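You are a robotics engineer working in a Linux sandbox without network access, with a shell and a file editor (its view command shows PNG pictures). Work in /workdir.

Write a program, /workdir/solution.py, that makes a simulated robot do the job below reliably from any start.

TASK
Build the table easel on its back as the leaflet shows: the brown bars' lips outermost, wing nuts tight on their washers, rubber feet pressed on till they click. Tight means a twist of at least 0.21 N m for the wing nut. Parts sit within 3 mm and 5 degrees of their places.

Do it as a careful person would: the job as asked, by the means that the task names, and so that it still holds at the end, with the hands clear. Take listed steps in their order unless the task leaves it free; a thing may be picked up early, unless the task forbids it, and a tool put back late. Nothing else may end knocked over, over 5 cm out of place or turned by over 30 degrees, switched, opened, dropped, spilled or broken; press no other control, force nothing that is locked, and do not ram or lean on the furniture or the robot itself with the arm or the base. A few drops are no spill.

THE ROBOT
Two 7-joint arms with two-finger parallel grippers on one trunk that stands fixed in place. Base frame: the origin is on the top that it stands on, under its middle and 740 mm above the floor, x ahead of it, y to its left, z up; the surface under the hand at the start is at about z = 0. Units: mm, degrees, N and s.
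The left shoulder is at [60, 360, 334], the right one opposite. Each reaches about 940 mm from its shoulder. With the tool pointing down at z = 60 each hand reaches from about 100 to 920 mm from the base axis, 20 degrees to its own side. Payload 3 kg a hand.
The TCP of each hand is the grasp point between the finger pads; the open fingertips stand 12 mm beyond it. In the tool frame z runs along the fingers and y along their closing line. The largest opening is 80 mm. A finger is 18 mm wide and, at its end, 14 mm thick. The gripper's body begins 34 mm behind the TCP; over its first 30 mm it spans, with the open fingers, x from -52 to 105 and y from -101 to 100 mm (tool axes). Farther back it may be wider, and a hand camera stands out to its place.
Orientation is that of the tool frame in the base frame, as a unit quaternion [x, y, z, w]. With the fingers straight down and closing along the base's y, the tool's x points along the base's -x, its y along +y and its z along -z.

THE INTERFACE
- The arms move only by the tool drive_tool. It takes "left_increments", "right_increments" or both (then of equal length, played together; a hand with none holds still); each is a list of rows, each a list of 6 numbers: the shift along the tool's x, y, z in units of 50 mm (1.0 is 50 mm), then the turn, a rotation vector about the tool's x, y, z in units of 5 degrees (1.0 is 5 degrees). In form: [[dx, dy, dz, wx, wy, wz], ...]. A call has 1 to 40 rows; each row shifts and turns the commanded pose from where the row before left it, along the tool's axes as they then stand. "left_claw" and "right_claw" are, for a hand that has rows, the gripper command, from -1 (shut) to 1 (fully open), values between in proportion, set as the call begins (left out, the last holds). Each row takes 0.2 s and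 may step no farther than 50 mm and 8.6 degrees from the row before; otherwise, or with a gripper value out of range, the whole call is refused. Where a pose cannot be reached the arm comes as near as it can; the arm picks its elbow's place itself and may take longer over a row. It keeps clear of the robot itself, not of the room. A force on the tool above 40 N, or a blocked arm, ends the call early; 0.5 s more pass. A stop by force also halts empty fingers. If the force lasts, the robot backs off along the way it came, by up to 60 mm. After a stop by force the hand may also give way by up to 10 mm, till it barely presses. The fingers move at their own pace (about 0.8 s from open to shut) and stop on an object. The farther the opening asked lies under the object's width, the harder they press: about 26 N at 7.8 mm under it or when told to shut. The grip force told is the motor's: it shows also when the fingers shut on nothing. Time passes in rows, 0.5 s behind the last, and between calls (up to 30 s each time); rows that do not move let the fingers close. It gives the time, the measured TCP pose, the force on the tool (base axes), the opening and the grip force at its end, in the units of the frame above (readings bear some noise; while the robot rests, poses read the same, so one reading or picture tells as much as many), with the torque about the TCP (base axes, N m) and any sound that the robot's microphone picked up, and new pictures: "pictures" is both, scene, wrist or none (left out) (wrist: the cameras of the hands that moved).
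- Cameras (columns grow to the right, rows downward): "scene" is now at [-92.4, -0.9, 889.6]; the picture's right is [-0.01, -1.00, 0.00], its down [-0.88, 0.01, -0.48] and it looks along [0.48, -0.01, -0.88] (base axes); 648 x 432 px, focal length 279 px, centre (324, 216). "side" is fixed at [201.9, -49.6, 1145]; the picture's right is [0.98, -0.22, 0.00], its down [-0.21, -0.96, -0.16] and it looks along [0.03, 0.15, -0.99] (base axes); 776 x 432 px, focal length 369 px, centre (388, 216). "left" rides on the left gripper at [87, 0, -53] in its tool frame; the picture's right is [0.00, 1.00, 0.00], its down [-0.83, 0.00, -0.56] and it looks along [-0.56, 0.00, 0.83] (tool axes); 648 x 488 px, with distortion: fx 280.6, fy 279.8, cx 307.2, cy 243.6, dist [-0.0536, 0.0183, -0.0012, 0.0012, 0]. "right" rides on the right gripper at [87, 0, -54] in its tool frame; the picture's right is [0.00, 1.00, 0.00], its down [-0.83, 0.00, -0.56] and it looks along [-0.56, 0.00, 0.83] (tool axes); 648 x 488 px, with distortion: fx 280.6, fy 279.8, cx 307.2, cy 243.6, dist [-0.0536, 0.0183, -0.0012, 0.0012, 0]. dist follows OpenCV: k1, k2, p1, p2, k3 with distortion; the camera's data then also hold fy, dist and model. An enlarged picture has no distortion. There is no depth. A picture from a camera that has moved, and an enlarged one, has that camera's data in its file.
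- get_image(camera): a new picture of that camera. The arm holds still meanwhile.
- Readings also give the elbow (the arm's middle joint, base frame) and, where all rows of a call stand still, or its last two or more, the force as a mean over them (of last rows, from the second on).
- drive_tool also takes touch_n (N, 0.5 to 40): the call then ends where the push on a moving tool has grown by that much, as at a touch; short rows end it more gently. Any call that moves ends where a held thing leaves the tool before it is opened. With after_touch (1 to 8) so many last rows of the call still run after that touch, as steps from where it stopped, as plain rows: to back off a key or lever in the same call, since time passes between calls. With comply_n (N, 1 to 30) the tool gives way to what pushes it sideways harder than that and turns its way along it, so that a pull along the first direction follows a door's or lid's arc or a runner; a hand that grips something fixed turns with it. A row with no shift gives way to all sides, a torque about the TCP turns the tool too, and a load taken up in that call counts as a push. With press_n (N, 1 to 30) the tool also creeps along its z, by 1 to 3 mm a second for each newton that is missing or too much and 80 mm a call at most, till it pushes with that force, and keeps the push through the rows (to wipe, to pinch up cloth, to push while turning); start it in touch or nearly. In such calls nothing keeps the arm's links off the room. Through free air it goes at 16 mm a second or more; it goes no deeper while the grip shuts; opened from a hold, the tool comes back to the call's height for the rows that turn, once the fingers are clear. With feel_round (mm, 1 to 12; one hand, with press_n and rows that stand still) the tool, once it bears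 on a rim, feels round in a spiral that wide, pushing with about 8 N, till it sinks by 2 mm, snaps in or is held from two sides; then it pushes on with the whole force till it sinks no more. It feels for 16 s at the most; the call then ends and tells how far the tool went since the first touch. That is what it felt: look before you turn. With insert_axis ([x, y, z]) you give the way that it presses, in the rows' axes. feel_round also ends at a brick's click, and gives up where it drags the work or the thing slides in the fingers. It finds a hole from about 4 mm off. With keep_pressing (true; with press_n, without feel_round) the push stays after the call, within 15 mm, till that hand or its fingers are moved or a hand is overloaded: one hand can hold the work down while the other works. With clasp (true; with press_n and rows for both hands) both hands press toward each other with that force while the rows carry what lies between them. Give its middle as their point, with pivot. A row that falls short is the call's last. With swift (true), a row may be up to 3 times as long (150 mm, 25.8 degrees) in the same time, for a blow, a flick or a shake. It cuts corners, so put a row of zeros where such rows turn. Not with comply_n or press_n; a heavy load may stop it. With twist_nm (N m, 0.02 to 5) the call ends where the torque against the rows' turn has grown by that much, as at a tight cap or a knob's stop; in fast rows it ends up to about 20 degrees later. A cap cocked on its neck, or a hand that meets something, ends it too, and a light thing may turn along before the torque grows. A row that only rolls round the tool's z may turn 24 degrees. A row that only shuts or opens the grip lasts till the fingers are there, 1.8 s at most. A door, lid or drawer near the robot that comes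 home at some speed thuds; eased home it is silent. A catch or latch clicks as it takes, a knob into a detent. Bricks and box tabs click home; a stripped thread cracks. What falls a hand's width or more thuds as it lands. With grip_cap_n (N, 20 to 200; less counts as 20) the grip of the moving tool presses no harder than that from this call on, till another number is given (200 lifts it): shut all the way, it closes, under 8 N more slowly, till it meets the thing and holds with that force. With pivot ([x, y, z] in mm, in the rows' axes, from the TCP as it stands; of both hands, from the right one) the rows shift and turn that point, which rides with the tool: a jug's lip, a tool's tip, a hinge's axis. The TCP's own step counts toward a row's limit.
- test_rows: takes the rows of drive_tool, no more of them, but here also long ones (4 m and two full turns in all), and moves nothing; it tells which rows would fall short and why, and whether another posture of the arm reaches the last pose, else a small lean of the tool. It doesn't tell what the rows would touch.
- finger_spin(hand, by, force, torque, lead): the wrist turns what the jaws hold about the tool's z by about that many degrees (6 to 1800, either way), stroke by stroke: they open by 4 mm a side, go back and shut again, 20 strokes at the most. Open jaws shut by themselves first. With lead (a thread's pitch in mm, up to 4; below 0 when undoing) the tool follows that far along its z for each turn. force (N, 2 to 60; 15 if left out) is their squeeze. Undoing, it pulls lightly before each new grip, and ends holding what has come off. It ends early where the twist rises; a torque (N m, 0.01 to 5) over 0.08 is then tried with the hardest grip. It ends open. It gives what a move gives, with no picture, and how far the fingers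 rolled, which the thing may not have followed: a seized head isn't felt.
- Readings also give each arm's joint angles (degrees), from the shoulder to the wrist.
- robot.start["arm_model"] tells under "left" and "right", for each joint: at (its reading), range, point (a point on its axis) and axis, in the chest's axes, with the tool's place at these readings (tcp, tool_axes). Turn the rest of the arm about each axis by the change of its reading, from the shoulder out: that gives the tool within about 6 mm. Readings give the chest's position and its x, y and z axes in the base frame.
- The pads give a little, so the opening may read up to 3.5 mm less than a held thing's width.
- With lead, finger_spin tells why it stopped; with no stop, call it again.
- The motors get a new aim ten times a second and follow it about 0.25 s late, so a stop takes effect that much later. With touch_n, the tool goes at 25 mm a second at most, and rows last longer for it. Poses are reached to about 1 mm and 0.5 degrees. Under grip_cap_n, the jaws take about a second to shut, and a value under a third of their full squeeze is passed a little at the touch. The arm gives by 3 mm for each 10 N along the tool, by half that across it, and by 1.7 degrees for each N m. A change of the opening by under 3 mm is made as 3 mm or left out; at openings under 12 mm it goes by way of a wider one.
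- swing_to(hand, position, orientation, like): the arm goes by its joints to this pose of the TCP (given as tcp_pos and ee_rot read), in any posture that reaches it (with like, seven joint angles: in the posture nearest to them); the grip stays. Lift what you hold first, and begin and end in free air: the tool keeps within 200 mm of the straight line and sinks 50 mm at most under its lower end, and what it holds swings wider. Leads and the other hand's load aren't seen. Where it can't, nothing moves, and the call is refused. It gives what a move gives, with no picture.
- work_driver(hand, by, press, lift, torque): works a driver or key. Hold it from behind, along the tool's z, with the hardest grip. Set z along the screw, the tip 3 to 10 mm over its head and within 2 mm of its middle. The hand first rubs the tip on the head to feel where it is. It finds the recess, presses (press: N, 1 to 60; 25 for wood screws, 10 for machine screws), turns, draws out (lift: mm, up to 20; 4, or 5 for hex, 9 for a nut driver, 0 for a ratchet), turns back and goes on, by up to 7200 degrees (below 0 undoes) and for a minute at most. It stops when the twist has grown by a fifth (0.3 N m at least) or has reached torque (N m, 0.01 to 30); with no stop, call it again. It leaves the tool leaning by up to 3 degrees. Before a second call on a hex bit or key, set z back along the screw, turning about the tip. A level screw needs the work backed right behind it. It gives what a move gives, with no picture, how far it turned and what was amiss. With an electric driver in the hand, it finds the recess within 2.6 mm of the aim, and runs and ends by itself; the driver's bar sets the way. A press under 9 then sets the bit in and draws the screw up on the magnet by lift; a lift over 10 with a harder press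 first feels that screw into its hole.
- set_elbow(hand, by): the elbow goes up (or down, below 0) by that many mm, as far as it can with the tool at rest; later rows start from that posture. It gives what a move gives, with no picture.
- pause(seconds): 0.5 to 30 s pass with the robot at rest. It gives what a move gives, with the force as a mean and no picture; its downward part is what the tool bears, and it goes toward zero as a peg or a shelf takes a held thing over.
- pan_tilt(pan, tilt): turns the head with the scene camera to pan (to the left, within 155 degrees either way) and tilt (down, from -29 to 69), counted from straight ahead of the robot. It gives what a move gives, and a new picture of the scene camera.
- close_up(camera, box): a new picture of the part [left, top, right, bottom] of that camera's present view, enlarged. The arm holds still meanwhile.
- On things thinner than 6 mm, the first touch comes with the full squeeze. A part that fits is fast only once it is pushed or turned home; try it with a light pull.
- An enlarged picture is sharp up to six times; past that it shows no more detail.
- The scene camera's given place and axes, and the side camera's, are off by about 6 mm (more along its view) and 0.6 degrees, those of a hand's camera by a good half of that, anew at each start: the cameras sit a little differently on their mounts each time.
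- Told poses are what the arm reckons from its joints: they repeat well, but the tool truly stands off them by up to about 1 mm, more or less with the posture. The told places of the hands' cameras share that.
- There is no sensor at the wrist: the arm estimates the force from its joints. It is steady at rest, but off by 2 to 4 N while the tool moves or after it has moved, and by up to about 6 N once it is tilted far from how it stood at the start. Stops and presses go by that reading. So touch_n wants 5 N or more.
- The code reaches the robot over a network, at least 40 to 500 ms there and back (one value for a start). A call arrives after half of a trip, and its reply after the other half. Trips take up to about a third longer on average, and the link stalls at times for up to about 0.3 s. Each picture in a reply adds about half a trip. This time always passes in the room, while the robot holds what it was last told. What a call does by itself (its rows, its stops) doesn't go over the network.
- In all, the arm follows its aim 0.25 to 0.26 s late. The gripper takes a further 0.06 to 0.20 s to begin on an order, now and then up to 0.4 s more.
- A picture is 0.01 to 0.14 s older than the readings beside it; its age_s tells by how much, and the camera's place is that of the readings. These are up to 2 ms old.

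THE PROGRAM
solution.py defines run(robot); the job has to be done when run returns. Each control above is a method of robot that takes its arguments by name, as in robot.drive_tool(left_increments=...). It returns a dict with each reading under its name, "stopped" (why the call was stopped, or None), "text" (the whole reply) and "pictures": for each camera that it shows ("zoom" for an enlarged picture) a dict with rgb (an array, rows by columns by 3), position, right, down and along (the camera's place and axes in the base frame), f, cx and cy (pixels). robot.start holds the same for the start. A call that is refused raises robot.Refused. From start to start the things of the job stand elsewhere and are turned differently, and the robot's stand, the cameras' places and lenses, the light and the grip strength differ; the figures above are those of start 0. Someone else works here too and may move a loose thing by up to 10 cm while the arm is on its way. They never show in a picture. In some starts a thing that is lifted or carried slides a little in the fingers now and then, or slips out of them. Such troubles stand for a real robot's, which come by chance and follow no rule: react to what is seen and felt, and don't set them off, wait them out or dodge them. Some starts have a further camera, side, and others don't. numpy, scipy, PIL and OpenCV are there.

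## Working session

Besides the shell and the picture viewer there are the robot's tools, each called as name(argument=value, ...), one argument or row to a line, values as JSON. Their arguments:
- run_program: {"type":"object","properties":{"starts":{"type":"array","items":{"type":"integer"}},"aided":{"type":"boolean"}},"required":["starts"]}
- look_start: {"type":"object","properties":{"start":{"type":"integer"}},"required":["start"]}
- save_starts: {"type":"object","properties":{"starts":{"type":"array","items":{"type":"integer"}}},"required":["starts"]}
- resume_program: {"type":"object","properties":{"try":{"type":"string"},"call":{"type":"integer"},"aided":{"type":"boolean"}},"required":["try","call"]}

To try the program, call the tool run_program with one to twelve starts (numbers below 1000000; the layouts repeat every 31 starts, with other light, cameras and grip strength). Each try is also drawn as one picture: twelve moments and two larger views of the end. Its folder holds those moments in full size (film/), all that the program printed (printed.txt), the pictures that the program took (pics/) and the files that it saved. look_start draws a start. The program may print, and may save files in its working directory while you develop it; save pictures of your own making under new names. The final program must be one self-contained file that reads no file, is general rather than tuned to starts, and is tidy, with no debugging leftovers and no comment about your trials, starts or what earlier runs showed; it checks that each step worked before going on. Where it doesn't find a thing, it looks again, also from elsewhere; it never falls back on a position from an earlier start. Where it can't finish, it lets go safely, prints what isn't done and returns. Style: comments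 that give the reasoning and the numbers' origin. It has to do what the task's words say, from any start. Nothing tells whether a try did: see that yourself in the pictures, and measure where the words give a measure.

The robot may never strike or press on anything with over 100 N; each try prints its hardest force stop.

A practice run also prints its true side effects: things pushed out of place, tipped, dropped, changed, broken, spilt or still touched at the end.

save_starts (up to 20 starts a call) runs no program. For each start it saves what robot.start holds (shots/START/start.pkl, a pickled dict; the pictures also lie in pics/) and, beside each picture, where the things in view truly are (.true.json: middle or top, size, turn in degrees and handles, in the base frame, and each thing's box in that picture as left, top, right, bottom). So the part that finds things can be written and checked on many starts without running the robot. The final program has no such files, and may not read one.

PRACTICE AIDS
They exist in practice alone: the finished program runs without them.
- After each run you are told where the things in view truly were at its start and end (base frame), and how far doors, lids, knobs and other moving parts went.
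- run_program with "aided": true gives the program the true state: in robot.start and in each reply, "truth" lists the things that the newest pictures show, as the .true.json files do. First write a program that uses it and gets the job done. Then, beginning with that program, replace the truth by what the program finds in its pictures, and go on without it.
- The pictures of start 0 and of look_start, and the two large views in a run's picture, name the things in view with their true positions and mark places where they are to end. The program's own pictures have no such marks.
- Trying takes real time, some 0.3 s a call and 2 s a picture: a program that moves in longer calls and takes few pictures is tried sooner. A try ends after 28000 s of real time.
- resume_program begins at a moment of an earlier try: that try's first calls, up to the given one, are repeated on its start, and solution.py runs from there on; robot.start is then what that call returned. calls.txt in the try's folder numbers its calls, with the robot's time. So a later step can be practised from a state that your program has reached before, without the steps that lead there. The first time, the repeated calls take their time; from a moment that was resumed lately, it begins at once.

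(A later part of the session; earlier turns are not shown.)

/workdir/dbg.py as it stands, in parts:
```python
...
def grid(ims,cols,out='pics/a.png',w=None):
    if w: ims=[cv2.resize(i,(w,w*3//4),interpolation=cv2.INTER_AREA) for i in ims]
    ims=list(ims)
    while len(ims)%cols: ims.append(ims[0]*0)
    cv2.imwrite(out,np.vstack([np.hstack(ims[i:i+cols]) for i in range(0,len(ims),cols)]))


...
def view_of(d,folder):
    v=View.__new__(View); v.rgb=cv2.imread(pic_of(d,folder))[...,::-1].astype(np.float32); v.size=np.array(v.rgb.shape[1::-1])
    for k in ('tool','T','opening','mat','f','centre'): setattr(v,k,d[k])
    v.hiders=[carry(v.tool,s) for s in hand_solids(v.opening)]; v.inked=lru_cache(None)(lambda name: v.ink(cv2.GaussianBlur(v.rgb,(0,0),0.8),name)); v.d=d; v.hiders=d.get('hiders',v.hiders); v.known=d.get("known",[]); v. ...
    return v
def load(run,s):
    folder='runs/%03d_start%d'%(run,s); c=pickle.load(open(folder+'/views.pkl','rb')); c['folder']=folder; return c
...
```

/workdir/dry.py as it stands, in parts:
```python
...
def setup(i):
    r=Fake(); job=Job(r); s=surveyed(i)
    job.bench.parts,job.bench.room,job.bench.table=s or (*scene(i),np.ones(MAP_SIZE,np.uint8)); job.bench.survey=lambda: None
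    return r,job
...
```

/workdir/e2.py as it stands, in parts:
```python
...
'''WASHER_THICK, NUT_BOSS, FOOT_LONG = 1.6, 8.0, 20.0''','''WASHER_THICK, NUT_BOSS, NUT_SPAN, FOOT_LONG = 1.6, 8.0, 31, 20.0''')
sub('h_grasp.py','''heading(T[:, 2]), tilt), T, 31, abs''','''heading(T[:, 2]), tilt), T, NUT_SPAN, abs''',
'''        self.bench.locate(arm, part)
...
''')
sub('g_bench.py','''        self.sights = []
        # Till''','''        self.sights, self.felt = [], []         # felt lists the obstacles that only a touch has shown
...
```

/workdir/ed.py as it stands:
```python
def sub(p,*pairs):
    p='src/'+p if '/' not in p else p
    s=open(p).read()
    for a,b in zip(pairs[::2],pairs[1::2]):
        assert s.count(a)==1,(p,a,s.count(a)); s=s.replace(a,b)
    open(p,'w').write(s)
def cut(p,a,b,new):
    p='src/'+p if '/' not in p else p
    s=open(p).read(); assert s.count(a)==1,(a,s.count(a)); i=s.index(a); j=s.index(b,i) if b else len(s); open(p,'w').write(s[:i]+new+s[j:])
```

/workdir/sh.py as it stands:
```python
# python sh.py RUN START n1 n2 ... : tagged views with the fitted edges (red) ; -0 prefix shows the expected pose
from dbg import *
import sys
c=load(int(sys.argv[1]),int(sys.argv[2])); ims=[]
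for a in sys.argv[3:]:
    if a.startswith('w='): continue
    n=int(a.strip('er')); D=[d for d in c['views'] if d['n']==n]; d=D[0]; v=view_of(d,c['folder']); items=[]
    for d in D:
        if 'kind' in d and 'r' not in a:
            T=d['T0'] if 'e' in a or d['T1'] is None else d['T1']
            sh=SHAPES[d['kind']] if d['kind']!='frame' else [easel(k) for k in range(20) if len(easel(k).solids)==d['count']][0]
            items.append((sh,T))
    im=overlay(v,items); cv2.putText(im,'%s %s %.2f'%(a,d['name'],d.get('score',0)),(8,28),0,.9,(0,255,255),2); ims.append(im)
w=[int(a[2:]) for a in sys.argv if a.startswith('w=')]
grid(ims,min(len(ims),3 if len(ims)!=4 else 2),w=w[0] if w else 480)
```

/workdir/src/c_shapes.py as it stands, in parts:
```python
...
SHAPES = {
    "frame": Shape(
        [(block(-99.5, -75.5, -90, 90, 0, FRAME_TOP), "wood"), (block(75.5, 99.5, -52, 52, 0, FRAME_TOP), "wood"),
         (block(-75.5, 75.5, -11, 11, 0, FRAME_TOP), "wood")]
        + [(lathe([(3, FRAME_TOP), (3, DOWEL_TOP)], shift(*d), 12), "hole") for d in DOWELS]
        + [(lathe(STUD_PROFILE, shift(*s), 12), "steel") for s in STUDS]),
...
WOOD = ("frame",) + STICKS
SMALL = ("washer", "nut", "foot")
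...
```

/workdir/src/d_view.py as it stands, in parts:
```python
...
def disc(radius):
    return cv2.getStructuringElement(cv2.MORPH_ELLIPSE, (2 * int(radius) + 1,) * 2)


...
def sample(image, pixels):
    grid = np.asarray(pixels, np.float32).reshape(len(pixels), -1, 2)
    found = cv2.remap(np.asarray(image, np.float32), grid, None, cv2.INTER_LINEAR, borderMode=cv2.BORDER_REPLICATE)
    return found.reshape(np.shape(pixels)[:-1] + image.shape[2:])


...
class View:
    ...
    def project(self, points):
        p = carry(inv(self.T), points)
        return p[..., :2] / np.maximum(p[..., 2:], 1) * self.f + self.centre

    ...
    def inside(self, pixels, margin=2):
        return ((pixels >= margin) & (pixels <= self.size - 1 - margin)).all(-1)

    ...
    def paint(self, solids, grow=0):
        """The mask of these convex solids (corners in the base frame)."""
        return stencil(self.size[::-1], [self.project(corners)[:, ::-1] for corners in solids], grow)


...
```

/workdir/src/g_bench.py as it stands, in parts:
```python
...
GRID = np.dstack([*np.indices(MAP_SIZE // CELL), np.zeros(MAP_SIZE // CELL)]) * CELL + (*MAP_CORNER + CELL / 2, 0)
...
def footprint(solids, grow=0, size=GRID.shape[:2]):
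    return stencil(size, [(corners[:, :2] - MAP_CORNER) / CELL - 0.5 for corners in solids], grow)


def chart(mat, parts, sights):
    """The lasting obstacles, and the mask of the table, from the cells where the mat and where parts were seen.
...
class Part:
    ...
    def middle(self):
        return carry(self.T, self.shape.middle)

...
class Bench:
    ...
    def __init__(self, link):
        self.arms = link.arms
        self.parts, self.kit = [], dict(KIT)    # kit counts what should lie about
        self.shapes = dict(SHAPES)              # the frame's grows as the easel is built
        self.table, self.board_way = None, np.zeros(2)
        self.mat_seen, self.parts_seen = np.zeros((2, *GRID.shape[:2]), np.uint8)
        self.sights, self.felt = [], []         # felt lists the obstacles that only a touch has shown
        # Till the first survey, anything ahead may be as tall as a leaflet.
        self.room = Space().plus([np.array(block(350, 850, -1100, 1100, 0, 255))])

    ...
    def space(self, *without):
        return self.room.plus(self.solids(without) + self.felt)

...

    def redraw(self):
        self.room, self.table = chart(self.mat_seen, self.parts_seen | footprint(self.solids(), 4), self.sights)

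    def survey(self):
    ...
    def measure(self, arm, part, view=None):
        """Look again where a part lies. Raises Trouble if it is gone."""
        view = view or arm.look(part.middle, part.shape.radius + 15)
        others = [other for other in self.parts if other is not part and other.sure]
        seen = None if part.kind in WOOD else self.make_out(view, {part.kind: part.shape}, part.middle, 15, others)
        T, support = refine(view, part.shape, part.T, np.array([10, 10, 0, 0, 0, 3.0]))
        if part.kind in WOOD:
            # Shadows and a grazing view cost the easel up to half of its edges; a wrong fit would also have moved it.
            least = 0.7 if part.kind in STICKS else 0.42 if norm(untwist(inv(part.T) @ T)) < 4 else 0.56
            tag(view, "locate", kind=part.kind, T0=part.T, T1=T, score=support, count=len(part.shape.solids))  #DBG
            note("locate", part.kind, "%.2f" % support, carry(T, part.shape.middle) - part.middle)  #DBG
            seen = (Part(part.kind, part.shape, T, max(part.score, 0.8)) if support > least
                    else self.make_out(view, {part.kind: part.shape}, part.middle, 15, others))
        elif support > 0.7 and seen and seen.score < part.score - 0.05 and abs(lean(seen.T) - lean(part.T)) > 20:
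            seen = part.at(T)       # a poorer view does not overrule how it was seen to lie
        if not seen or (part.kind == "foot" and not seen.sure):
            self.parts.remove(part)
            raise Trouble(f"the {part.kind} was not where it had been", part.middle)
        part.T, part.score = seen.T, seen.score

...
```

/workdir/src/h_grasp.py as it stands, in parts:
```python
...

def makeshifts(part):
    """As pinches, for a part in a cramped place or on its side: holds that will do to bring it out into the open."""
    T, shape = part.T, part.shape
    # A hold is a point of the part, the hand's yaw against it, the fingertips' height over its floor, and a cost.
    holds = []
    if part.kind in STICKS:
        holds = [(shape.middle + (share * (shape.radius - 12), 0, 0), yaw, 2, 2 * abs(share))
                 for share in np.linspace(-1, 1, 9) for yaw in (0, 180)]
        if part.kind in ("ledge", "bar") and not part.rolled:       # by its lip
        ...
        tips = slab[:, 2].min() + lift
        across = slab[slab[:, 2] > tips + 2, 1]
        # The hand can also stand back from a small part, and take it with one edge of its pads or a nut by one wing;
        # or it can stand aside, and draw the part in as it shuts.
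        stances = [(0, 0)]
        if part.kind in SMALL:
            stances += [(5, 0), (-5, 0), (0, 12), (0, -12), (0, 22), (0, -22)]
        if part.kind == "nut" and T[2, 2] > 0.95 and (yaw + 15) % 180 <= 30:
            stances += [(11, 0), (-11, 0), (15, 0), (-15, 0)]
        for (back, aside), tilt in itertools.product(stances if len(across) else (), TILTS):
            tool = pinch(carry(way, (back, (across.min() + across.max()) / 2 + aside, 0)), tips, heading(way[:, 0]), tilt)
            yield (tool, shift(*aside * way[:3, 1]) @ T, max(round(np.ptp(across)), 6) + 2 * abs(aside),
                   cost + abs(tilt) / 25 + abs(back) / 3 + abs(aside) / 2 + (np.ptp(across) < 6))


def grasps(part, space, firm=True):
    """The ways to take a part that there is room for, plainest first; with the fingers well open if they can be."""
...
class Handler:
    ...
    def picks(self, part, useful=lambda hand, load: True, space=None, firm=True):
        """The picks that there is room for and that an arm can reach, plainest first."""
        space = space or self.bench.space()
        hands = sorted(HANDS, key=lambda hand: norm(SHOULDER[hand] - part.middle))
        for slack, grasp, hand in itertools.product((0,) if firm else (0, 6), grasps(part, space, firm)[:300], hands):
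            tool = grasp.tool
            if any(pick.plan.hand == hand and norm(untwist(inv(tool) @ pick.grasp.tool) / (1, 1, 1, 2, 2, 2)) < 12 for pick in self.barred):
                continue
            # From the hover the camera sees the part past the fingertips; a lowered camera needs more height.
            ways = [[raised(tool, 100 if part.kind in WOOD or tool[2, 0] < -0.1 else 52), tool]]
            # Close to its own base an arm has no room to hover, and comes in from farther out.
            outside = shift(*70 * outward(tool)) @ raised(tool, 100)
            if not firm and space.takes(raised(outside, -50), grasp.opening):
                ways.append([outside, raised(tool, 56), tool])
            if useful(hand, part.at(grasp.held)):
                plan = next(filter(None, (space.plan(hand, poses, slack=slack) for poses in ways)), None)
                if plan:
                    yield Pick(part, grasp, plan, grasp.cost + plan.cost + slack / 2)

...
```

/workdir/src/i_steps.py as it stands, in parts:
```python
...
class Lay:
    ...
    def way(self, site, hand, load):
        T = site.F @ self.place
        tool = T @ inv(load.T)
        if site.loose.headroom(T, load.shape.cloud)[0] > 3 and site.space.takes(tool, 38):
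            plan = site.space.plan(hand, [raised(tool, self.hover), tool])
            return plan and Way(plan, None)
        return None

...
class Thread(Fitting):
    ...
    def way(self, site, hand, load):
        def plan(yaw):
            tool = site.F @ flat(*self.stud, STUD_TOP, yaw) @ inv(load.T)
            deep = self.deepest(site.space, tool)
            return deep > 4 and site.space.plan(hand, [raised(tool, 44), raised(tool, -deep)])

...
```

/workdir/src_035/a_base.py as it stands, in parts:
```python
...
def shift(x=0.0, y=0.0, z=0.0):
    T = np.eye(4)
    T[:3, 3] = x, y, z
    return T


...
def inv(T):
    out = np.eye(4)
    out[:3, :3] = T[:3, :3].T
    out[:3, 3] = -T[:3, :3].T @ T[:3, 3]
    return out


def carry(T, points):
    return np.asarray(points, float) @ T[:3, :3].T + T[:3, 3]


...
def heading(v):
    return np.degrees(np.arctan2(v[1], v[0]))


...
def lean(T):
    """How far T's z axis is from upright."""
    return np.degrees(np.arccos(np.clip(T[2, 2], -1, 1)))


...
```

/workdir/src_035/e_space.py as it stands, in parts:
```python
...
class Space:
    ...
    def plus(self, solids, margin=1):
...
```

```bash
cd /workdir && cat dry.py | head -60; grep -h "makeshift" runs/03[3-5]_start*/log.txt | wc -l; for f in runs/03[4-5]_start*; do grep -A4 "makeshift" $f/log.txt | grep "makeshift\|grip\|TROUBLE" | sed -e "s/^/${f#runs/} /; s/  */ /g" | cut -c1-120; done | head -90
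```

```text
import dbg,sys,lay,traceback
from dbg import *
EV=[]
def nt(*a,level=1):
    if a[0] in('fetch','move','TROUBLE'): EV.append(a)
dbg.note=nt
class Fake:
    class Refused(Exception): pass
    def __init__(s):
        s.q={h:parked_posture(h) for h in HANDS}; s.o={h:80. for h in HANDS}; s.start=s.reply(); s.start['pictures']={h:None for h in HANDS}; s.n=dict(rows=0,swing=0)
    def reply(s,text=''):
        r=dict(stopped=None,text=text)
        for h in HANDS:
            T=link_frames(h,s.q[h])[0,7]; r.update({h+'_tcp_pos':T[:3,3],h+'_ee_rot':Rotation.from_matrix(T[:3,:3]).as_quat(),h+'_joint angles':(s.q[h]-ZERO[h])*SIGN[h],h+'_opening':s.o[h]})
        return r
    def pause(s,**k): return s.reply()
    def test_rows(s,**k): return dict(text='')
    def drive_tool(s,**k):
        h='left' if 'left_increments' in k else 'right'; T=link_frames(h,s.q[h])[0,7]; P=[]
        for r in k[h+'_increments']: T=T@twist(np.array(r)*(50,50,50,5,5,5)); P.append(T)
        p=glide(h,s.q[h],P+[T,T]); s.n['rows']+=len(P)
        if h+'_claw' in k: s.o[h]=max((k[h+'_claw']+1)*40,15)
        if ((p[-1]<RANGE[:,0])|(p[-1]>RANGE[:,1])).any():
            EV.append(('TROUBLE','limit %s %s'%(s.q[h].round(),p[-2].round()))); q=s.q[h]
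            for B in P:
                Q=solve_arm(h,B)
                if not len(Q) or abs(Q-q).max(1).min()>40: s.q[h]=q; return s.reply('out of reach')
                q=Q[abs(Q-q).max(1).argmin()]
            p=[q]
        s.q[h]=p[-1]; return s.reply()
    def swing_to(s,hand,like,**k): s.q[hand]=np.array(like)*SIGN[hand]+ZERO[hand]; s.n['swing']+=1; return s.reply()
Bench.locate=lambda *a: None
Bench.measure=lambda *a: None
Arm.look=lambda *a: None
Arm.measure_load=lambda s,*a: (s.load.T,1.0)
Bench.search=lambda *a: None
def close_on(self,arm,tool,*a): arm.go(tool); arm.grip(0)
Handler.close_on=close_on
def simple(self,job,way):
    arm=job.arms[way.plan.hand]
    if isinstance(self,Tighten):
        h=job.hold(job.frame,way.holder); plan=next(iter(self.strokes(job.site(),arm.hand,h.q)),None)
        if not plan: raise Trouble('no room to turn')
        arm.travel(job.bench.space(),plan); arm.go(*plan.poses[1:]); h.let_go(); h.rise(56); EV.append(('fetch','T',arm.hand,0,'%.1f %.1f'%(plan.cost,way.holder.cost))); return
    arm.travel(job.bench.space(),way.plan)
    if way.holder: arm.anchored=True; h=job.hold(job.frame,*assorted([way.holder,*holders(job.site(),way.plan,self.spots)]))
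    arm.go(*way.plan.poses[1:]); arm.let_go(); arm.rise(55)
    if way.holder: h.let_go(); h.rise(56)
for c in (Lay,Thread,Tighten,Press): c.carry_out=simple
def surveyed(i):
    for f in sorted(glob.glob('runs/*/views.pkl'),reverse=True):
        if int(f.split('start')[1].split('/')[0])%31==i and int(f[5:8])>=28:
            e=pickle.load(open(f,'rb'))['extra']
            if e:
                H=e['heights']; old=int(f[5:8])<34
                if old: H=H*(1-footprint(ROBOT_FEET,12)); e['tall'][0]=e['tall'][0]+(0,0,0,15)
                P=[Part(k,SHAPES[k],T,sc) for k,T,sc in e['parts']]
                if int(f[5:8])<35:
                    H[(GRID[...,0]>560)&(GRID[...,1]<200)]=0
                    for p in P:
82
034_start187 143 266 move ledge right [ 336.82 -154.11 0. ] 90.0 makeshift 24/36 slack 0
034_start187 153 285 grip 23.5 2 27.5 [-0.28 -0.09 -0.1 ]
034_start187 572 1126 move nut right [ 386.68 -103.33 0. ] 45.0 makeshift 32/20 slack 0
034_start187 580 1145 grip 31.2 2 35.5 [-0.57 0.02 0.15]
034_start187 676 1365 move nut right [ 396.63 -183.01 0. ] 45.0 makeshift 29/-20 slack 0
034_start187 691 1400 grip 11.3 2 32.5 [0.22 0.33 0.05]
034_start192 200 373 move bar left [ 363.44 -173.99 0. ] 90.0 makeshift 24/0 slack 0
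034_start192 212 403 grip 23.7 2 27.5 [0.29 0.38 0. ]
034_start196 610 1122 move nut right [ 414.4 -259.44 0. ] 90.0 makeshift 70/54 slack 0
034_start196 618 1142 grip 0.0 2 73.5 [-0.15 -0.85 0.87]
034_start196 618 1142 TROUBLE the fingers did not close on the part as they should
034_start196 734 1393 move nut right [ 403.07 -305.74 0. ] 90.0 makeshift 70/54 slack 0
034_start196 747 1419 TROUBLE the right arm fell short or met something
034_start196 749 1422 move nut right [ 423.68 -239.8 0. ] 90.0 makeshift 70/54 slack 0
034_start196 750 1425 TROUBLE the right arm fell short or met something
034_start196 751 1427 move nut right [ 412.02 -263.14 0. ] 90.0 makeshift 70/54 slack 0
034_start196 752 1429 TROUBLE the right arm fell short or met something
034_start196 753 1430 move nut right [ 401.85 -322.84 0. ] 45.0 makeshift 22/54 slack 12
034_start196 761 1442 TROUBLE the right arm fell short or met something
034_start196 785 1487 move nut right [ 208.17 -182.07 0. ] 90.0 makeshift 69/54 slack 12
034_start196 786 1493 TROUBLE the right arm fell short or met something
034_start196 786 1493 move nut right [ 194.28 -237.33 0. ] 45.0 makeshift 70/54 slack 0
034_start196 787 1496 TROUBLE the right arm fell short or met something
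034_start196 787 1496 move nut right [ 384.62 -150.24 0. ] 45.0 makeshift 69/54 slack 8
034_start196 788 1499 TROUBLE the right arm fell short or met something
034_start196 788 1499 move nut right [ 217.56 -152.57 0. ] -135.0 makeshift 70/54 slack 8
034_start196 789 1502 TROUBLE the right arm fell short or met something
034_start201 660 1147 move nut right [396.84 -4.33 0. ] -135.0 makeshift 70/54 slack 8
034_start201 672 1169 grip 0.0 2 73.5 [ 0.17 -0.59 -0.03]
034_start201 672 1169 TROUBLE the fingers did not close on the part as they should
034_start201 685 1184 move nut left [410.79 -82.93 0. ] 0.0 makeshift 70/36 slack 12
034_start201 702 1216 TROUBLE the left arm fell short or met something
034_start201 704 1219 move nut left [414.55 -99.78 0. ] 0.0 makeshift 70/36 slack 16
034_start201 705 1221 TROUBLE the left arm fell short or met something
034_start201 706 1222 move nut left [405.76 -77.18 0. ] 90.0 makeshift 12/-36 slack 16
034_start201 712 1236 TROUBLE the left arm found no way
034_start201 732 1271 move nut left [207.36 -27.17 0. ] 45.0 makeshift 12/-36 slack 16
034_start201 735 1281 TROUBLE the left arm found no way
034_start201 735 1281 move nut left [420.68 -96.57 0. ] 45.0 makeshift 70/36 slack 16
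034_start201 746 1302 TROUBLE the left arm fell short or met something
034_start201 748 1305 move nut left [421.48 -86.19 0. ] 45.0 makeshift 70/36 slack 16
034_start201 754 1313 TROUBLE the left arm fell short or met something
034_start201 756 1316 move nut left [412.56 -79.73 0. ] -135.0 makeshift 70/36 slack 16
034_start201 762 1324 TROUBLE the left arm fell short or met something
034_start205 195 366 move ledge left [ 381.48 -130.43 0. ] 90.0 makeshift 70/-20 slack 0
034_start205 203 391 grip 23.2 2 73.5 [ 0.03 -0.14 1.05]
034_start205 578 1206 move nut left [ 360.35 -170.33 0. ] 0.0 makeshift 32/-36 slack 0
034_start205 594 1244 grip 31.3 2 35.5 [0.33 0.02 0. ]
034_start205 799 1676 move nut right [384.94 -41.11 0. ] 0.0 makeshift 70/-20 slack 4
034_start205 811 1699 TROUBLE the nut lies otherwise than it seemed
034_start205 811 1699 move nut right [390.01 -80.7 0. ] 0.0 makeshift 69/54 slack 0
034_start205 824 1724 grip 0.0 2 72.5 [ 0.33 0.24 -0.03]
034_start205 824 1724 TROUBLE the fingers did not close on the part as they should
034_start205 835 1740 move nut right [411.25 25.66 0. ] 0.0 makeshift 71/-20 slack 0
034_start205 846 1762 grip 10.7 2 73.5 [0.32 0.04 0.45]
034_start211 182 310 move leg left [378.63 315.43 0. ] 180.0 makeshift 70/0 slack 0
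034_start211 189 323 grip 17.1 2 73.5 [-0.28 0.13 -0.5 ]
034_start211 688 1364 move nut right [320.72 -32.97 0. ] 0.0 makeshift 23/0 slack 0
034_start211 695 1380 grip 11.6 2 26.5 [ 0.82 -0.09 -0.3 ]
034_start211 822 1655 move nut right [326.84 -95.92 0. ] 0.0 makeshift 22/0 slack 0
034_start211 834 1676 TROUBLE the nut had been moved
034_start211 1099 2296 move foot right [ 447.4 -324.72 8.05] 0.0 makeshift 69/54 slack 0
034_start211 1108 2311 TROUBLE the foot had been moved
034_start211 1156 2434 move foot right [ 419.58 -305.82 8.05] 0.0 makeshift 69/54 slack 0
034_start211 1166 2457 TROUBLE the foot had been moved
034_start211 1213 2579 move foot right [ 431.83 -307.17 8.05] 0.0 makeshift 69/54 slack 4
034_start211 1222 2598 TROUBLE the foot had been moved
034_start211 1274 2749 move foot right [ 424.51 -310.11 8.05] -90.00000000000001 makeshift 69/54 slack 0
034_start211 1278 2759 TROUBLE the foot had been moved
034_start214 88 114 move leg left [357.24 417.4 0. ] 0.0 makeshift 18/36 slack 0
034_start214 95 126 grip 17.5 2 21.5 [0.41 0.12 0. ]
034_start214 201 282 move bar left [369.43 95.58 0. ] 45.0 makeshift 24/0 slack 0
034_start214 209 299 grip 23.4 2 27.5 [-0.07 -0.85 -0.6 ]
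034_start214 872 1434 move nut left [342.51 -96.6 0. ] 45.0 makeshift 70/-36 slack 0
034_start214 884 1458 grip 2.6 2 73.5 [0.27 0.14 0.8 ]
035_start218 208 302 move ledge right [ 373.03 -117.46 0. ] 90.0 makeshift 8/36 slack 0
035_start218 217 320 grip 7.4 0.5 11.5 [0.89 0.17 0.1 ]
035_start218 220 324 TROUBLE a part slipped out of the fingers
035_start218 243 343 move ledge right [ 366.9 -125.65 0. ] 90.0 makeshift 8/54 slack 0
035_start218 252 358 grip 7.4 0.5 11.5 [-0.2 0.17 0.37]
035_start218 755 1253 move nut right [ 386. -165.77 0. ] 0.0 makeshift 23/-20 slack 0
035_start218 773 1287 grip 11.5 0.5 26.5 [-0.1 -0.44 -0.05]
035_start225 686 1264 move nut left [ 433.67 -236.35 8.57] -17.226099101967975 makeshift 32/-20 slack 0
035_start225 702 1302 grip 31.2 0.5 35.5 [ 0.06 -0.16 0.45]
035_start225 953 1809 move foot right [ 419.2 -155.07 0. ] -90.00000000000001 makeshift 18/54 slack 0
035_start225 960 1826 TROUBLE the foot lies otherwise than it seemed
035_start225 961 1829 move foot right [ 398.99 -143.4 0. ] -90.00000000000001 makeshift 62/54 slack 0
035_start225 970 1846 grip 13.7 0.5 65.5 [ 0.17 -0.37 0.17]
035_start227 620 964 move nut left [ 434.45 -203.22 0. ] -90.00000000000001 makeshift 31/20 slack 0
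035_start227 628 989 TROUBLE the nut was not where it had been
```

```bash
cd /workdir && cat > e3.py <<'EOF'
from ed import *
sub('h_grasp.py','''(11, 0), (-11, 0), (15, 0), (-15, 0)]''','''(11, 0), (-11, 0), (16, 0), (-16, 0)]''',
'''            yield (tool, shift(*aside * way[:3, 1]) @ T, max(round(np.ptp(across)), 6) + 2 * abs(aside),
                   cost + abs(tilt) / 25 + abs(back) / 3 + abs(aside) / 2 + (np.ptp(across) < 6))
''','''            yield (tool, shift(*aside * way[:3, 1]) @ T, max(round(np.ptp(across)), 6) + 2 * abs(aside),
                   cost + abs(tilt) / 25 + abs(back) / 3 + abs(aside) / 2 + (np.ptp(across) < 6) + 2 * nip(part, tool))
''',
'''def makeshifts(part):''','''def nip(part, tool):
    """By how much the pads fail to reach 3 mm past the core of a small part, which would then squirt out of them."""
    core = {"nut": [(0, 0, 3), (0, 0, 6), (11, 0, 10), (-11, 0, 10)], "foot": [(0, 0, z) for z in (3, 10, 17)]}
    x, _, z = carry(inv(tool) @ part.T, core.get(part.kind, np.zeros((0, 3)))).T
    return np.maximum(np.maximum(abs(x) - 6, z - 9), 0).min(initial=9 * (part.kind in core))


def makeshifts(part):''',
'''        for slack, grasp, hand in itertools.product((0,) if firm else (0, 6), grasps(part, space, firm)[:300], hands):
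''','''        options = itertools.product(grasps(part, space, firm)[:300], (0,) if firm else (0, 6), hands)
        for grasp, slack, hand in sorted(options, key=lambda option: option[0].cost + option[1] / 2):
''')
EOF
python e3.py; sed -n 60,100p dry.py; cat > t46.py <<'EOF'
from dry import *
for i in map(int,sys.argv[1:]):
    r,job=setup(i); B=job.bench
    for p in B.parts:
        if p.kind in('board',): continue
        sp=B.space(*[o for o in B.parts if o.kind in WOOD and o is not p and (p.kind in SMALL or o.kind=='frame')])
        a=len(list(itertools.islice(job.picks(p,space=sp),3)))
        if a: continue
        t=time.time(); m=list(itertools.islice(job.picks(p,space=sp,firm=False),5))
        print(i,p.kind,p.middle.round(),'lean %.0f'%lean(p.T),'yaw %.0f'%heading(p.T[:,0]),'grasps',len(grasps(p,sp)),len(grasps(p,sp,False)),'%.0fs'%(time.time()-t),[('%s c%.1f s%d w%d t%.0f nip%.1f'%(k.plan.hand[0],k.cost,k.plan.slack,k.grasp.width,np.degrees(np.arcsin(k.grasp.tool[2,0])),nip(p,k.grasp.tool))) for k in m],flush=True)
EOF
OMP_NUM_THREADS=1 python t46.py 19 10 15 8 28 1 14 2>&1 | grep -v NOYAW
```

```text
                    for p in P:
                        if p.kind in('nut','foot') and p.floor<1 and any((abs(carry(inv(b.T),p.middle)[:2])<(100,70)).all() for b in P if b.kind=='board'): p.T=raised(p.T,9)
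                        if p.kind=='washer' and p.floor>5: p.T[2,3]=17
                return P,Space(H.repeat(4,0).repeat(4,1),e['tall']).plus(ROBOT_FEET),e['table'].repeat(4,0).repeat(4,1)
def setup(i):
    r=Fake(); job=Job(r); s=surveyed(i)
    job.bench.parts,job.bench.room,job.bench.table=s or (*scene(i),np.ones(MAP_SIZE,np.uint8)); job.bench.survey=lambda: None
    return r,job
def scene(i):
    tr=lay.truth(i); parts=[]; tall=[np.array([(-1,0,0,710.)])]
    for t in tr:
        k=t['name'].split()[-1]; c=np.array(t['centre']); yaw=t['yaw']
        if k=='leaflet': tall.append(ConvexHull(carry(flat(*c[:2],0,yaw+90 if np.cos(np.radians(yaw+90))>0 else yaw-90)@shift(-96.5),TENT)).equations)
        if k not in KIND: continue
        r=np.eye(4)
        if k=='nut' and t['tilt']>30: r=RESTS[k][1 if t['tilt']>80 else 2]
        if k=='foot' and t['tilt']>30: r=RESTS[k][1]
        if k=='leg': yaw-=0
        z={'washer':17,'board':0}.get(k,9 if k in('nut','foot') and c[2]>15 else 0)
        parts.append(Part(k,SHAPES[k],flat(*c[:2],z,yaw+180*(k=='ledge'))@SHAPES[k].resting(r)))
    W=[p for p in parts if p.kind=='washer']; parts=[p for p in parts if p.kind!='board']
    if len(W)<4: W=[Part('washer',SHAPES['washer'],flat(242,y,17,90)) for y in(-92,-144,-196,-248)]; parts=[p for p in parts if p.kind!='washer']+W; EV.append(('madeup',))
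    m=np.mean([w.T[:3,3] for w in W],0); parts.append(Part('board',SHAPES['board'],flat(*m[:2],0,heading(W[0].T[:,0])+180)@shift(0,48)))
    for k,n in(('nut',4),('foot',2)):
        for j in range(n-sum(p.kind==k for p in parts)): parts.append(Part(k,SHAPES[k],flat(420+40*j,m[1]-200-50*(k=='nut'),0))); EV.append(('madeup',))
    if len(tall)==1: tall.append(ConvexHull(carry(flat(485,max([m[1]+250]+[p.middle[1]+270 for p in parts if p.middle[0]>440 and p.kind in('nut','bar','foot','ledge') and p.middle[1]<m[1]+250])),TENT)).equations)
    my=[p for p in parts if p.kind=='mast'][0].middle[1]
    room=Space(None,tall).plus([np.array(block(215,320,my+45,my+200,0,22))]+[lathe([(75,0),(75,60)],shift(45,y)) for y in(360,-360)])
    return parts,room
if __name__=='__main__':
  for i in map(int,sys.argv[1:]):
    EV.clear(); t0=time.time(); r,job=setup(i)
    try: tr=job.build(); job.stand_back()
    except Exception: tr=' '.join(traceback.format_exc().splitlines()[-3:])
    print(i,'done',job.done,tr,'cpu %.0f'%(time.time()-t0),r.n,' '.join({'fetch':lambda a:a[2][0]+('' if max(map(float,a[4].replace("costs","").split()[-2:]))<4 else "!"),'move':lambda a:'[%s %s %d,%d,%d%s]'%(a[1],a[2][0],*a[3][:2],a[4],' '+a[5] if len(a)>5 and a[5] else ''),'TROUBLE':lambda a:'<%s>'%a[1],'madeup':lambda a:'?'}[a[0]](a) for a in EV),flush=True)
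19 nut [ 193. -374.    9.] lean 0 yaw 115 grasps 0 94 2s ['l c2.7 s0 w32 t-36 nip0.0', 'l c4.7 s0 w32 t-36 nip0.0', 'l c4.3 s0 w32 t-36 nip0.0', 'l c6.4 s0 w32 t-36 nip0.0', 'l c7.0 s0 w32 t-36 nip0.0']
19 nut [ 633. -174.    9.] lean 0 yaw -47 grasps 0 8 2s ['r c9.8 s0 w53 t-36 nip0.0', 'r c12.8 s6 w53 t-36 nip0.0', 'r c15.7 s0 w67 t-36 nip0.0', 'r c18.2 s0 w31 t54 nip5.3', 'r c18.7 s6 w67 t-36 nip0.0']
19 foot [263. -72.  10.] lean 0 yaw 0 grasps 0 985 2s ['r c1.5 s0 w18 t0 nip0.0', 'l c1.3 s0 w18 t0 nip0.0', 'r c3.1 s0 w18 t0 nip0.0', 'l c1.3 s0 w18 t0 nip0.0', 'r c1.5 s0 w18 t0 nip0.0']
10 foot [-12. -13.  10.] lean 180 yaw 180 grasps 0 0 2s []
10 nut [ 168. -400.    9.] lean 0 yaw -39 grasps 0 20 2s ['r c19.5 s6 w6 t54 nip3.8', 'r c19.4 s6 w8 t54 nip3.9', 'r c21.8 s6 w8 t54 nip3.9', 'r c25.5 s0 w6 t54 nip7.6', 'r c26.7 s0 w8 t54 nip7.9']
15 nut [  28. -239.    9.] lean 0 yaw 39 grasps 0 11 2s ['l c12.1 s6 w23 t-36 nip0.0', 'r c18.3 s0 w8 t54 nip3.9', 'r c21.3 s6 w8 t54 nip3.9', 'r c20.7 s0 w14 t54 nip6.5', 'r c23.7 s6 w14 t54 nip6.5']
8 foot [ 663. -189.   10.] lean 0 yaw 0 grasps 0 2 2s ['r c16.4 s0 w18 t54 nip3.5', 'r c20.4 s0 w62 t54 nip0.0', 'r c19.4 s6 w18 t54 nip3.5', 'r c23.4 s6 w62 t54 nip0.0']
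28 bar [411.   9.  12.] lean 0 yaw -79 grasps 0 7 0s ['l c1.1 s0 w24 t0 nip0.0', 'r c1.1 s0 w24 t0 nip0.0', 'l c3.3 s0 w24 t20 nip0.0', 'r c2.9 s0 w24 t20 nip0.0', 'r c1.9 s0 w24 t20 nip0.0']
28 nut [ 110. -218.    9.] lean 0 yaw 106 grasps 2 206 2s ['l c6.2 s0 w12 t-36 nip0.0', 'l c4.1 s0 w29 t-36 nip0.0', 'l c7.8 s0 w12 t-36 nip0.0', 'l c5.8 s0 w29 t-36 nip0.0', 'l c5.8 s0 w29 t-36 nip0.0']
1 ledge [ 204. -434.   16.] lean 0 yaw 176 grasps 3 24 0s ['r c3.2 s0 w8 t54 nip0.0', 'r c7.0 s0 w8 t36 nip0.0', 'r c7.0 s0 w8 t-36 nip0.0', 'r c4.2 s0 w8 t54 nip0.0', 'r c5.8 s0 w8 t36 nip0.0']
1 nut [ 531. -538.    9.] lean 0 yaw 163 grasps 0 256 2s ['r c1.3 s0 w32 t-20 nip0.0', 'r c2.1 s0 w32 t-36 nip0.0', 'r c2.1 s0 w32 t36 nip0.0', 'r c1.8 s0 w32 t0 nip0.0', 'r c2.8 s0 w29 t-20 nip0.0']
14 ledge [  51. -181.   16.] lean 0 yaw 92 grasps 3 14 0s ['l c1.5 s0 w24 t0 nip0.0', 'l c4.5 s6 w24 t0 nip0.0', 'l c6.4 s6 w8 t0 nip0.0']
```

```bash
cd /workdir && for s in 227 232 236 225 231; do echo == $s L$((s%31)); grep -A5 "makeshift" runs/035_start$s/log.txt | grep "makeshift\|grip\|TROUBLE\|seen\|set down" | sed -e "s/  */ /g" | cut -c1-120 | head -24; done
```

```text
== 227 L10
620 964 move nut left [ 434.45 -203.22 0. ] -90.00000000000001 makeshift 31/20 slack 0
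628 989 seen ['nut'] [ 350. -274. 9.] 15 nut 0.54 0 [ 348.4 -268.44 -0. ] 0
628 989 TROUBLE the nut was not where it had been
640 1007 seen ['board'] [ 298. -280. 10.] 68 board 0.77 0 [ 297.44 -279.28 0. ] 0
641 1007 seen ['nut'] [ 350. -273. 10.] 15 nut 0.61 0 [ 350.09 -273.23 9. ] 0
642 1007 seen ['foot'] [ 482. -295. 10.] 13 foot 0.97 0 [ 480.91 -294.86 0. ] 0
747 1211 move nut right [ 429.87 -266.58 0. ] 180.0 makeshift 8/54 slack 6
759 1232 seen ['nut'] [ 168. -400. 9.] 15 nut 0.79 0 [ 167.59 -398.79 -0. ] 0
763 1238 grip 1.6 0.5 11.5 [ 0.04 -0.1 -0.13]
769 1251 set down nut [ 0.59 0.32 -0.5 ]
773 1255 seen ['nut'] [ 430. -267. 9.] 15 nut 0.73 0 [ 431.52 -266.57 -0. ] 0
== 232 L15
890 1358 move nut right [408.62 -76.65 0. ] -135.0 makeshift 14/54 slack 0
903 1376 seen ['nut'] [ 28. -239. 9.] 15 nut 0.79 0 [ 28.94 -238.88 -0. ] 0
907 1381 grip 2.2 0.5 17.5 [0.27 0.1 0.27]
913 1393 set down nut [-0.03 0.03 -0. ]
917 1397 seen ['nut'] [409. -77. 9.] 15 nut 0.67 0 [408.97 -73.31 -0. ] 0
== 236 L19
661 1007 move nut right [ 462.84 -205.76 0. ] 0.0 makeshift 31/54 slack 0
677 1029 seen ['nut'] [ 633. -174. 9.] 15 nut 0.69 0 [ 631.65 -173.55 -0. ] 0
681 1035 grip 0.0 0.5 34.5 [0.54 0.18 0.47]
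681 1035 TROUBLE the fingers did not close on the part as they should
693 1048 seen ['board'] [ 258. -177. 10.] 67 board 0.73 0 [ 257.01 -176.52 0. ] 0
694 1048 seen ['nut'] [ 626. -148. 10.] 17 nut 0.88 0 [ 623.27 -149.69 0. ] 0
707 1059 move nut left [ 361.57 -125.13 0. ] 45.0 makeshift 32/-36 slack 0
714 1078 seen ['nut'] [ 193. -374. 9.] 15 nut 0.9 0 [ 191.91 -375.33 -0. ] 0
718 1084 grip 31.4 0.5 35.5 [-1.25 -0.77 0.3 ]
728 1097 set down nut [ 0.53 -0.57 0.6 ]
732 1101 seen ['nut'] [ 362. -125. 9.] 15 nut 0.92 0 [ 361.69 -126.53 -0. ] 0
866 1329 move nut right [ 418.7 -171.13 0. ] 0.0 makeshift 14/54 slack 0
871 1340 seen ['nut'] [ 623. -150. 9.] 15 nut 0.69 0 [ 621.16 -149.06 -0. ] 0
871 1340 TROUBLE the nut lies otherwise than it seemed
919 1414 move nut right [385.87 -46.67 0. ] 45.0 makeshift 14/54 slack 0
924 1424 seen ['nut'] [ 623. -150. 9.] 15 nut 0.69 0 [ 621.16 -148.8 -0. ] 0
924 1424 TROUBLE the nut lies otherwise than it seemed
925 1427 TROUBLE no nut could be reached
932 1441 seen ['nut'] [ 627. -148. 10.] 17 nut 0.9 0 [ 623.26 -149.76 0. ] 0
953 1483 move nut right [399.19 -25.06 0. ] 0.0 makeshift 14/54 slack 6
959 1501 seen ['nut'] [ 623. -150. 9.] 15 nut 0.71 0 [ 621.19 -148.98 -0. ] 0
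959 1501 TROUBLE the nut lies otherwise than it seemed
961 1504 TROUBLE no nut could be reached
967 1516 seen ['nut'] [ 625. -149. 10.] 17 nut 0.89 0 [ 622.69 -149.73 0. ] 0
== 225 L8
686 1264 move nut left [ 433.67 -236.35 8.57] -17.226099101967975 makeshift 32/-20 slack 0
698 1295 seen ['nut'] [ 273. -409. 5.] 15 nut 0.87 114 [ 275.47 -401.1 8.57] -107
702 1302 grip 31.2 0.5 35.5 [ 0.06 -0.16 0.45]
708 1312 set down nut [ 0.16 -0. -0.1 ]
712 1316 seen ['nut'] [ 431. -244. 5.] 15 nut 0.85 114 [ 433.76 -236.13 8.57] -108
953 1809 move foot right [ 419.2 -155.07 0. ] -90.00000000000001 makeshift 18/54 slack 0
960 1826 seen ['foot'] [ 663. -189. 10.] 15 foot 0.98 0 [ 665.25 -188.29 0. ] 0
960 1826 TROUBLE the foot lies otherwise than it seemed
961 1829 move foot right [ 398.99 -143.4 0. ] -90.00000000000001 makeshift 62/54 slack 0
966 1839 seen ['foot'] [ 665. -188. 10.] 15 foot 0.97 0 [ 665.36 -188.27 0. ] 0
970 1846 grip 13.7 0.5 65.5 [ 0.17 -0.37 0.17]
976 1862 set down foot [-0.27 -0.76 -0.6 ]
980 1866 seen ['foot'] [ 399. -143. 10.] 15 foot 0.98 0 [ 398.01 -143.79 0. ] 0
== 231 L14
179 238 move ledge left [289.78 274.31 0. ] 0.0 makeshift 8/0 slack 6
188 255 grip 7.6 0.5 11.5 [-0.18 0.32 -0.1 ]
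204 276 set down ledge [-0.58 -0.31 -0.2 ]
1002 1713 move foot right [ 337.86 -109.79 8.05] 135.0 makeshift 18/54 slack 0
1007 1721 seen ['foot'] [ 184. -154. 10.] 15 foot 0.97 0 [ 184.28 -154.66 0. ] 0
1011 1726 grip 13.3 0.5 21.5 [ 0.7 -0.14 0.17]
1017 1738 set down foot [ 0.63 -0.49 -0.17]
1021 1742 seen ['foot'] [ 345. -117. 9.] 15 foot 0.9 87 [ 340.17 -109.41 8.05] -45
```

```bash
cd /workdir && sed -i 's/(16, 0), (-16, 0)\]/(15, 0), (-15, 0)]/' src/h_grasp.py && python sh.py 35 228 9r 13r 30r w=520 && ./lg 035 228 0 2000 130 | grep "foot" | head -40
```

```text
49 56 seen ['foot'] [162 -813 10] 13 foot 0.91 0 [161.88 -811.87 0] 0
50 56 seen ['foot'] [131 -661 10] 13 foot 0.93 0 [131.92 -660.99 0] 0
339 492 seen ['foot'] [304 61 10] 15 foot 0.45 87 [315.2 64.68 8.05] 176
543 851 seen ['foot'] [303 60 10] 15 foot 0.43 87 [310.63 60.99 8.05] 176
668 1096 seen ['foot'] [303 60 10] 15 foot 0.46 87 [313.75 62.64 8.05] 176
697 1144 seen ['foot'] [303 60 10] 15 foot 0.47 87 [313.89 62.65 8.05] 176
935 1630 STEP foot 1
935 1630 fetch foot 1 right [131.92 -660.99 10] costs 1.4 0.4 2.1
942 1647 seen ['foot'] [132 -661 10] 15 foot 0.97 0 [132.09 -661.77 0] 0
958 1672 in hand foot [-0.11 0.04 -0.64 -0.05 -1.63 -0] 0.58
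985 1713 STEP foot 2
1008 1748 fetch foot 2 right [161.88 -811.87 10] costs 1.4 0.6 2.1
1019 1764 seen ['foot'] [162 -812 10] 15 foot 0.97 0 [162.49 -812.69 0] 0
1029 1783 in hand foot [1.42 0.01 4.71 -0.18 -12.82 -0.02] 0.68
1029 1783 TROUBLE the foot 2 has slid too far in the fingers
1035 1794 set down foot [-0.19 0.15 10.96]
1039 1798 seen ['foot'] [313 198 9] 15 foot 0.65 0 [312.28 201.37 0] 0
1039 1798 TROUBLE the foot was not where it had been
1047 1812 seen ['foot'] [314 206 10] 14 foot 0.62 87 [312.62 214.18 8.05] -92
1054 1819 seen ['foot'] [315 206 10] 14 foot 0.68 87 [310.72 195.55 8.05] 81
1060 1826 seen ['foot'] [312 207 10] 13 foot 0.7 87 [313.57 216.79 8.05] -101
1060 1826 STEP foot 2
1060 1826 move foot right [434.68 54.36 8.05] 90.0 makeshift 21/-20 slack 0
1067 1846 seen ['foot'] [312 207 9] 15 foot 0.63 0 [312.34 200.48 0] 0
1067 1846 TROUBLE the foot was not where it had been
1075 1860 seen ['foot'] [314 206 10] 14 foot 0.6 87 [312.64 213.81 8.05] -92
1082 1867 seen ['foot'] [304 60 10] 14 foot 0.51 87 [297.27 59.36 8.05] 4
1083 1867 seen ['foot'] [314 206 10] 14 foot 0.74 87 [312.53 214.46 8.05] -90
1091 1876 seen ['foot'] [312 206 10] 13 foot 0.67 87 [313.23 216.48 8.05] -99
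1091 1876 STEP foot 2
1112 1905 move foot right [463.89 76.31 0] 135.0 makeshift 18/-20 slack 0
1119 1924 seen ['foot'] [313 204 9] 15 foot 0.64 0 [312.31 200.66 -0] 0
1119 1924 TROUBLE the foot was not where it had been
1127 1939 seen ['foot'] [313 206 10] 14 foot 0.6 87 [312.66 213.99 8.05] -93
1135 1947 seen ['foot'] [314 206 10] 14 foot 0.73 87 [310.94 195.43 8.05] 82
1143 1958 seen ['foot'] [313 207 10] 13 foot 0.68 87 [312.67 216.96 8.05] -97
1145 1958 STEP foot 2
1145 1958 move foot left [439.01 28.41 8.05] 90.0 makeshift 21/-20 slack 6
1150 1976 seen ['foot'] [312 205 9] 15 foot 0.64 0 [312.64 201.51 0] 0
1150 1976 TROUBLE the foot was not where it had been
```

View /workdir/pics/a.png

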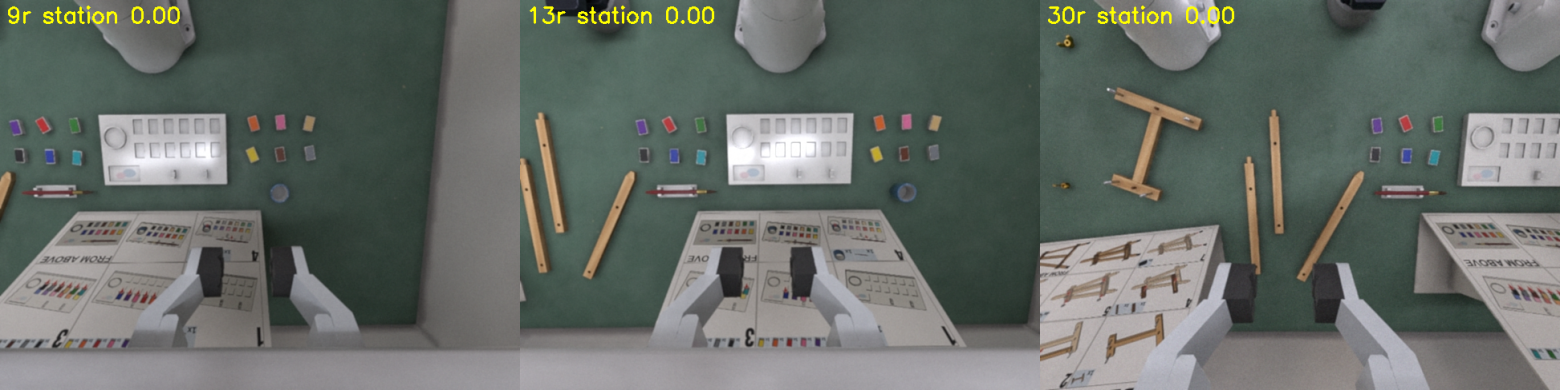

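```bash
cd /workdir && cat > e4.py <<'EOF'
from ed import *
sub('g_bench.py','''        self.mat_seen, self.parts_seen = np.zeros((2, *GRID.shape[:2]), np.uint8)
''','''        # The cells where this survey has seen the mat or a part, and where any survey has.
        self.mat_seen, self.parts_seen, self.bare = np.zeros((3, *GRID.shape[:2]), np.uint8)
''',
'''    def redraw(self):
''','''    def redraw(self):
        self.bare |= self.mat_seen | self.parts_seen
''',
'''        if not seen or (part.kind == "foot" and not seen.sure):
''','''        # Something black that only half looks like a foot is left alone, unless it has come to lie where nothing else was.
        if not seen or (part.kind == "foot" and not seen.sure and not self.bare[footprint(seen.solids) > 0].all()):
''')
EOF
python e4.py; cat > t47.py <<'EOF'
from dbg import *
ims=[]
for s in (228,221,245):
    c=load(35,s); sts=[d for d in c['views'] if d['name']=='station'][:7]; mat=np.zeros(GRID.shape[:2],np.uint8); sights=[]
    for d in sts:
        v=view_of(d,c['folder']); px=v.project(GRID); iv=v.inside(px)&(sample(v.paint(v.hiders,5),px)==0); sights.append((v.T[:3,3],iv))
        mat|=(sample(cv2.erode(v.inked('mat'),disc(1)),px)>0.5)&iv
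    P=[Part(k,SHAPES[k],T,sc) for k,T,sc in c['extra']['parts']]
    room,table=chart(mat,footprint([x for p in P for x in p.solids],4),sights)
    H=room.plus([x for p in P for x in p.solids]).heights
    im=np.dstack([np.clip(H*4.,0,255),table*90,mat.repeat(4,0).repeat(4,1)*90]).astype(np.uint8)[::-1,::-1]
    ims.append(cv2.resize(im,None,fx=.45,fy=.45,interpolation=cv2.INTER_AREA))
grid(ims,1)
EOF
python t47.py
```

```text
tent 0.95 [430. 384.] 0.0
tent 0.87 [ 486. -492.] 6.000000000000001
tent 0.56 [206. 308.] 0.0
tent 0.98 [ 494. -328.] -2.0
tent 0.9 [430. 484.] 0.0
tent 0.58 [214. 556.] 0.0
tent 0.98 [474.  56.] 4.0
tent 0.84 [430. 880.] 0.0
tent 0.6 [206. 820.] 0.0
```

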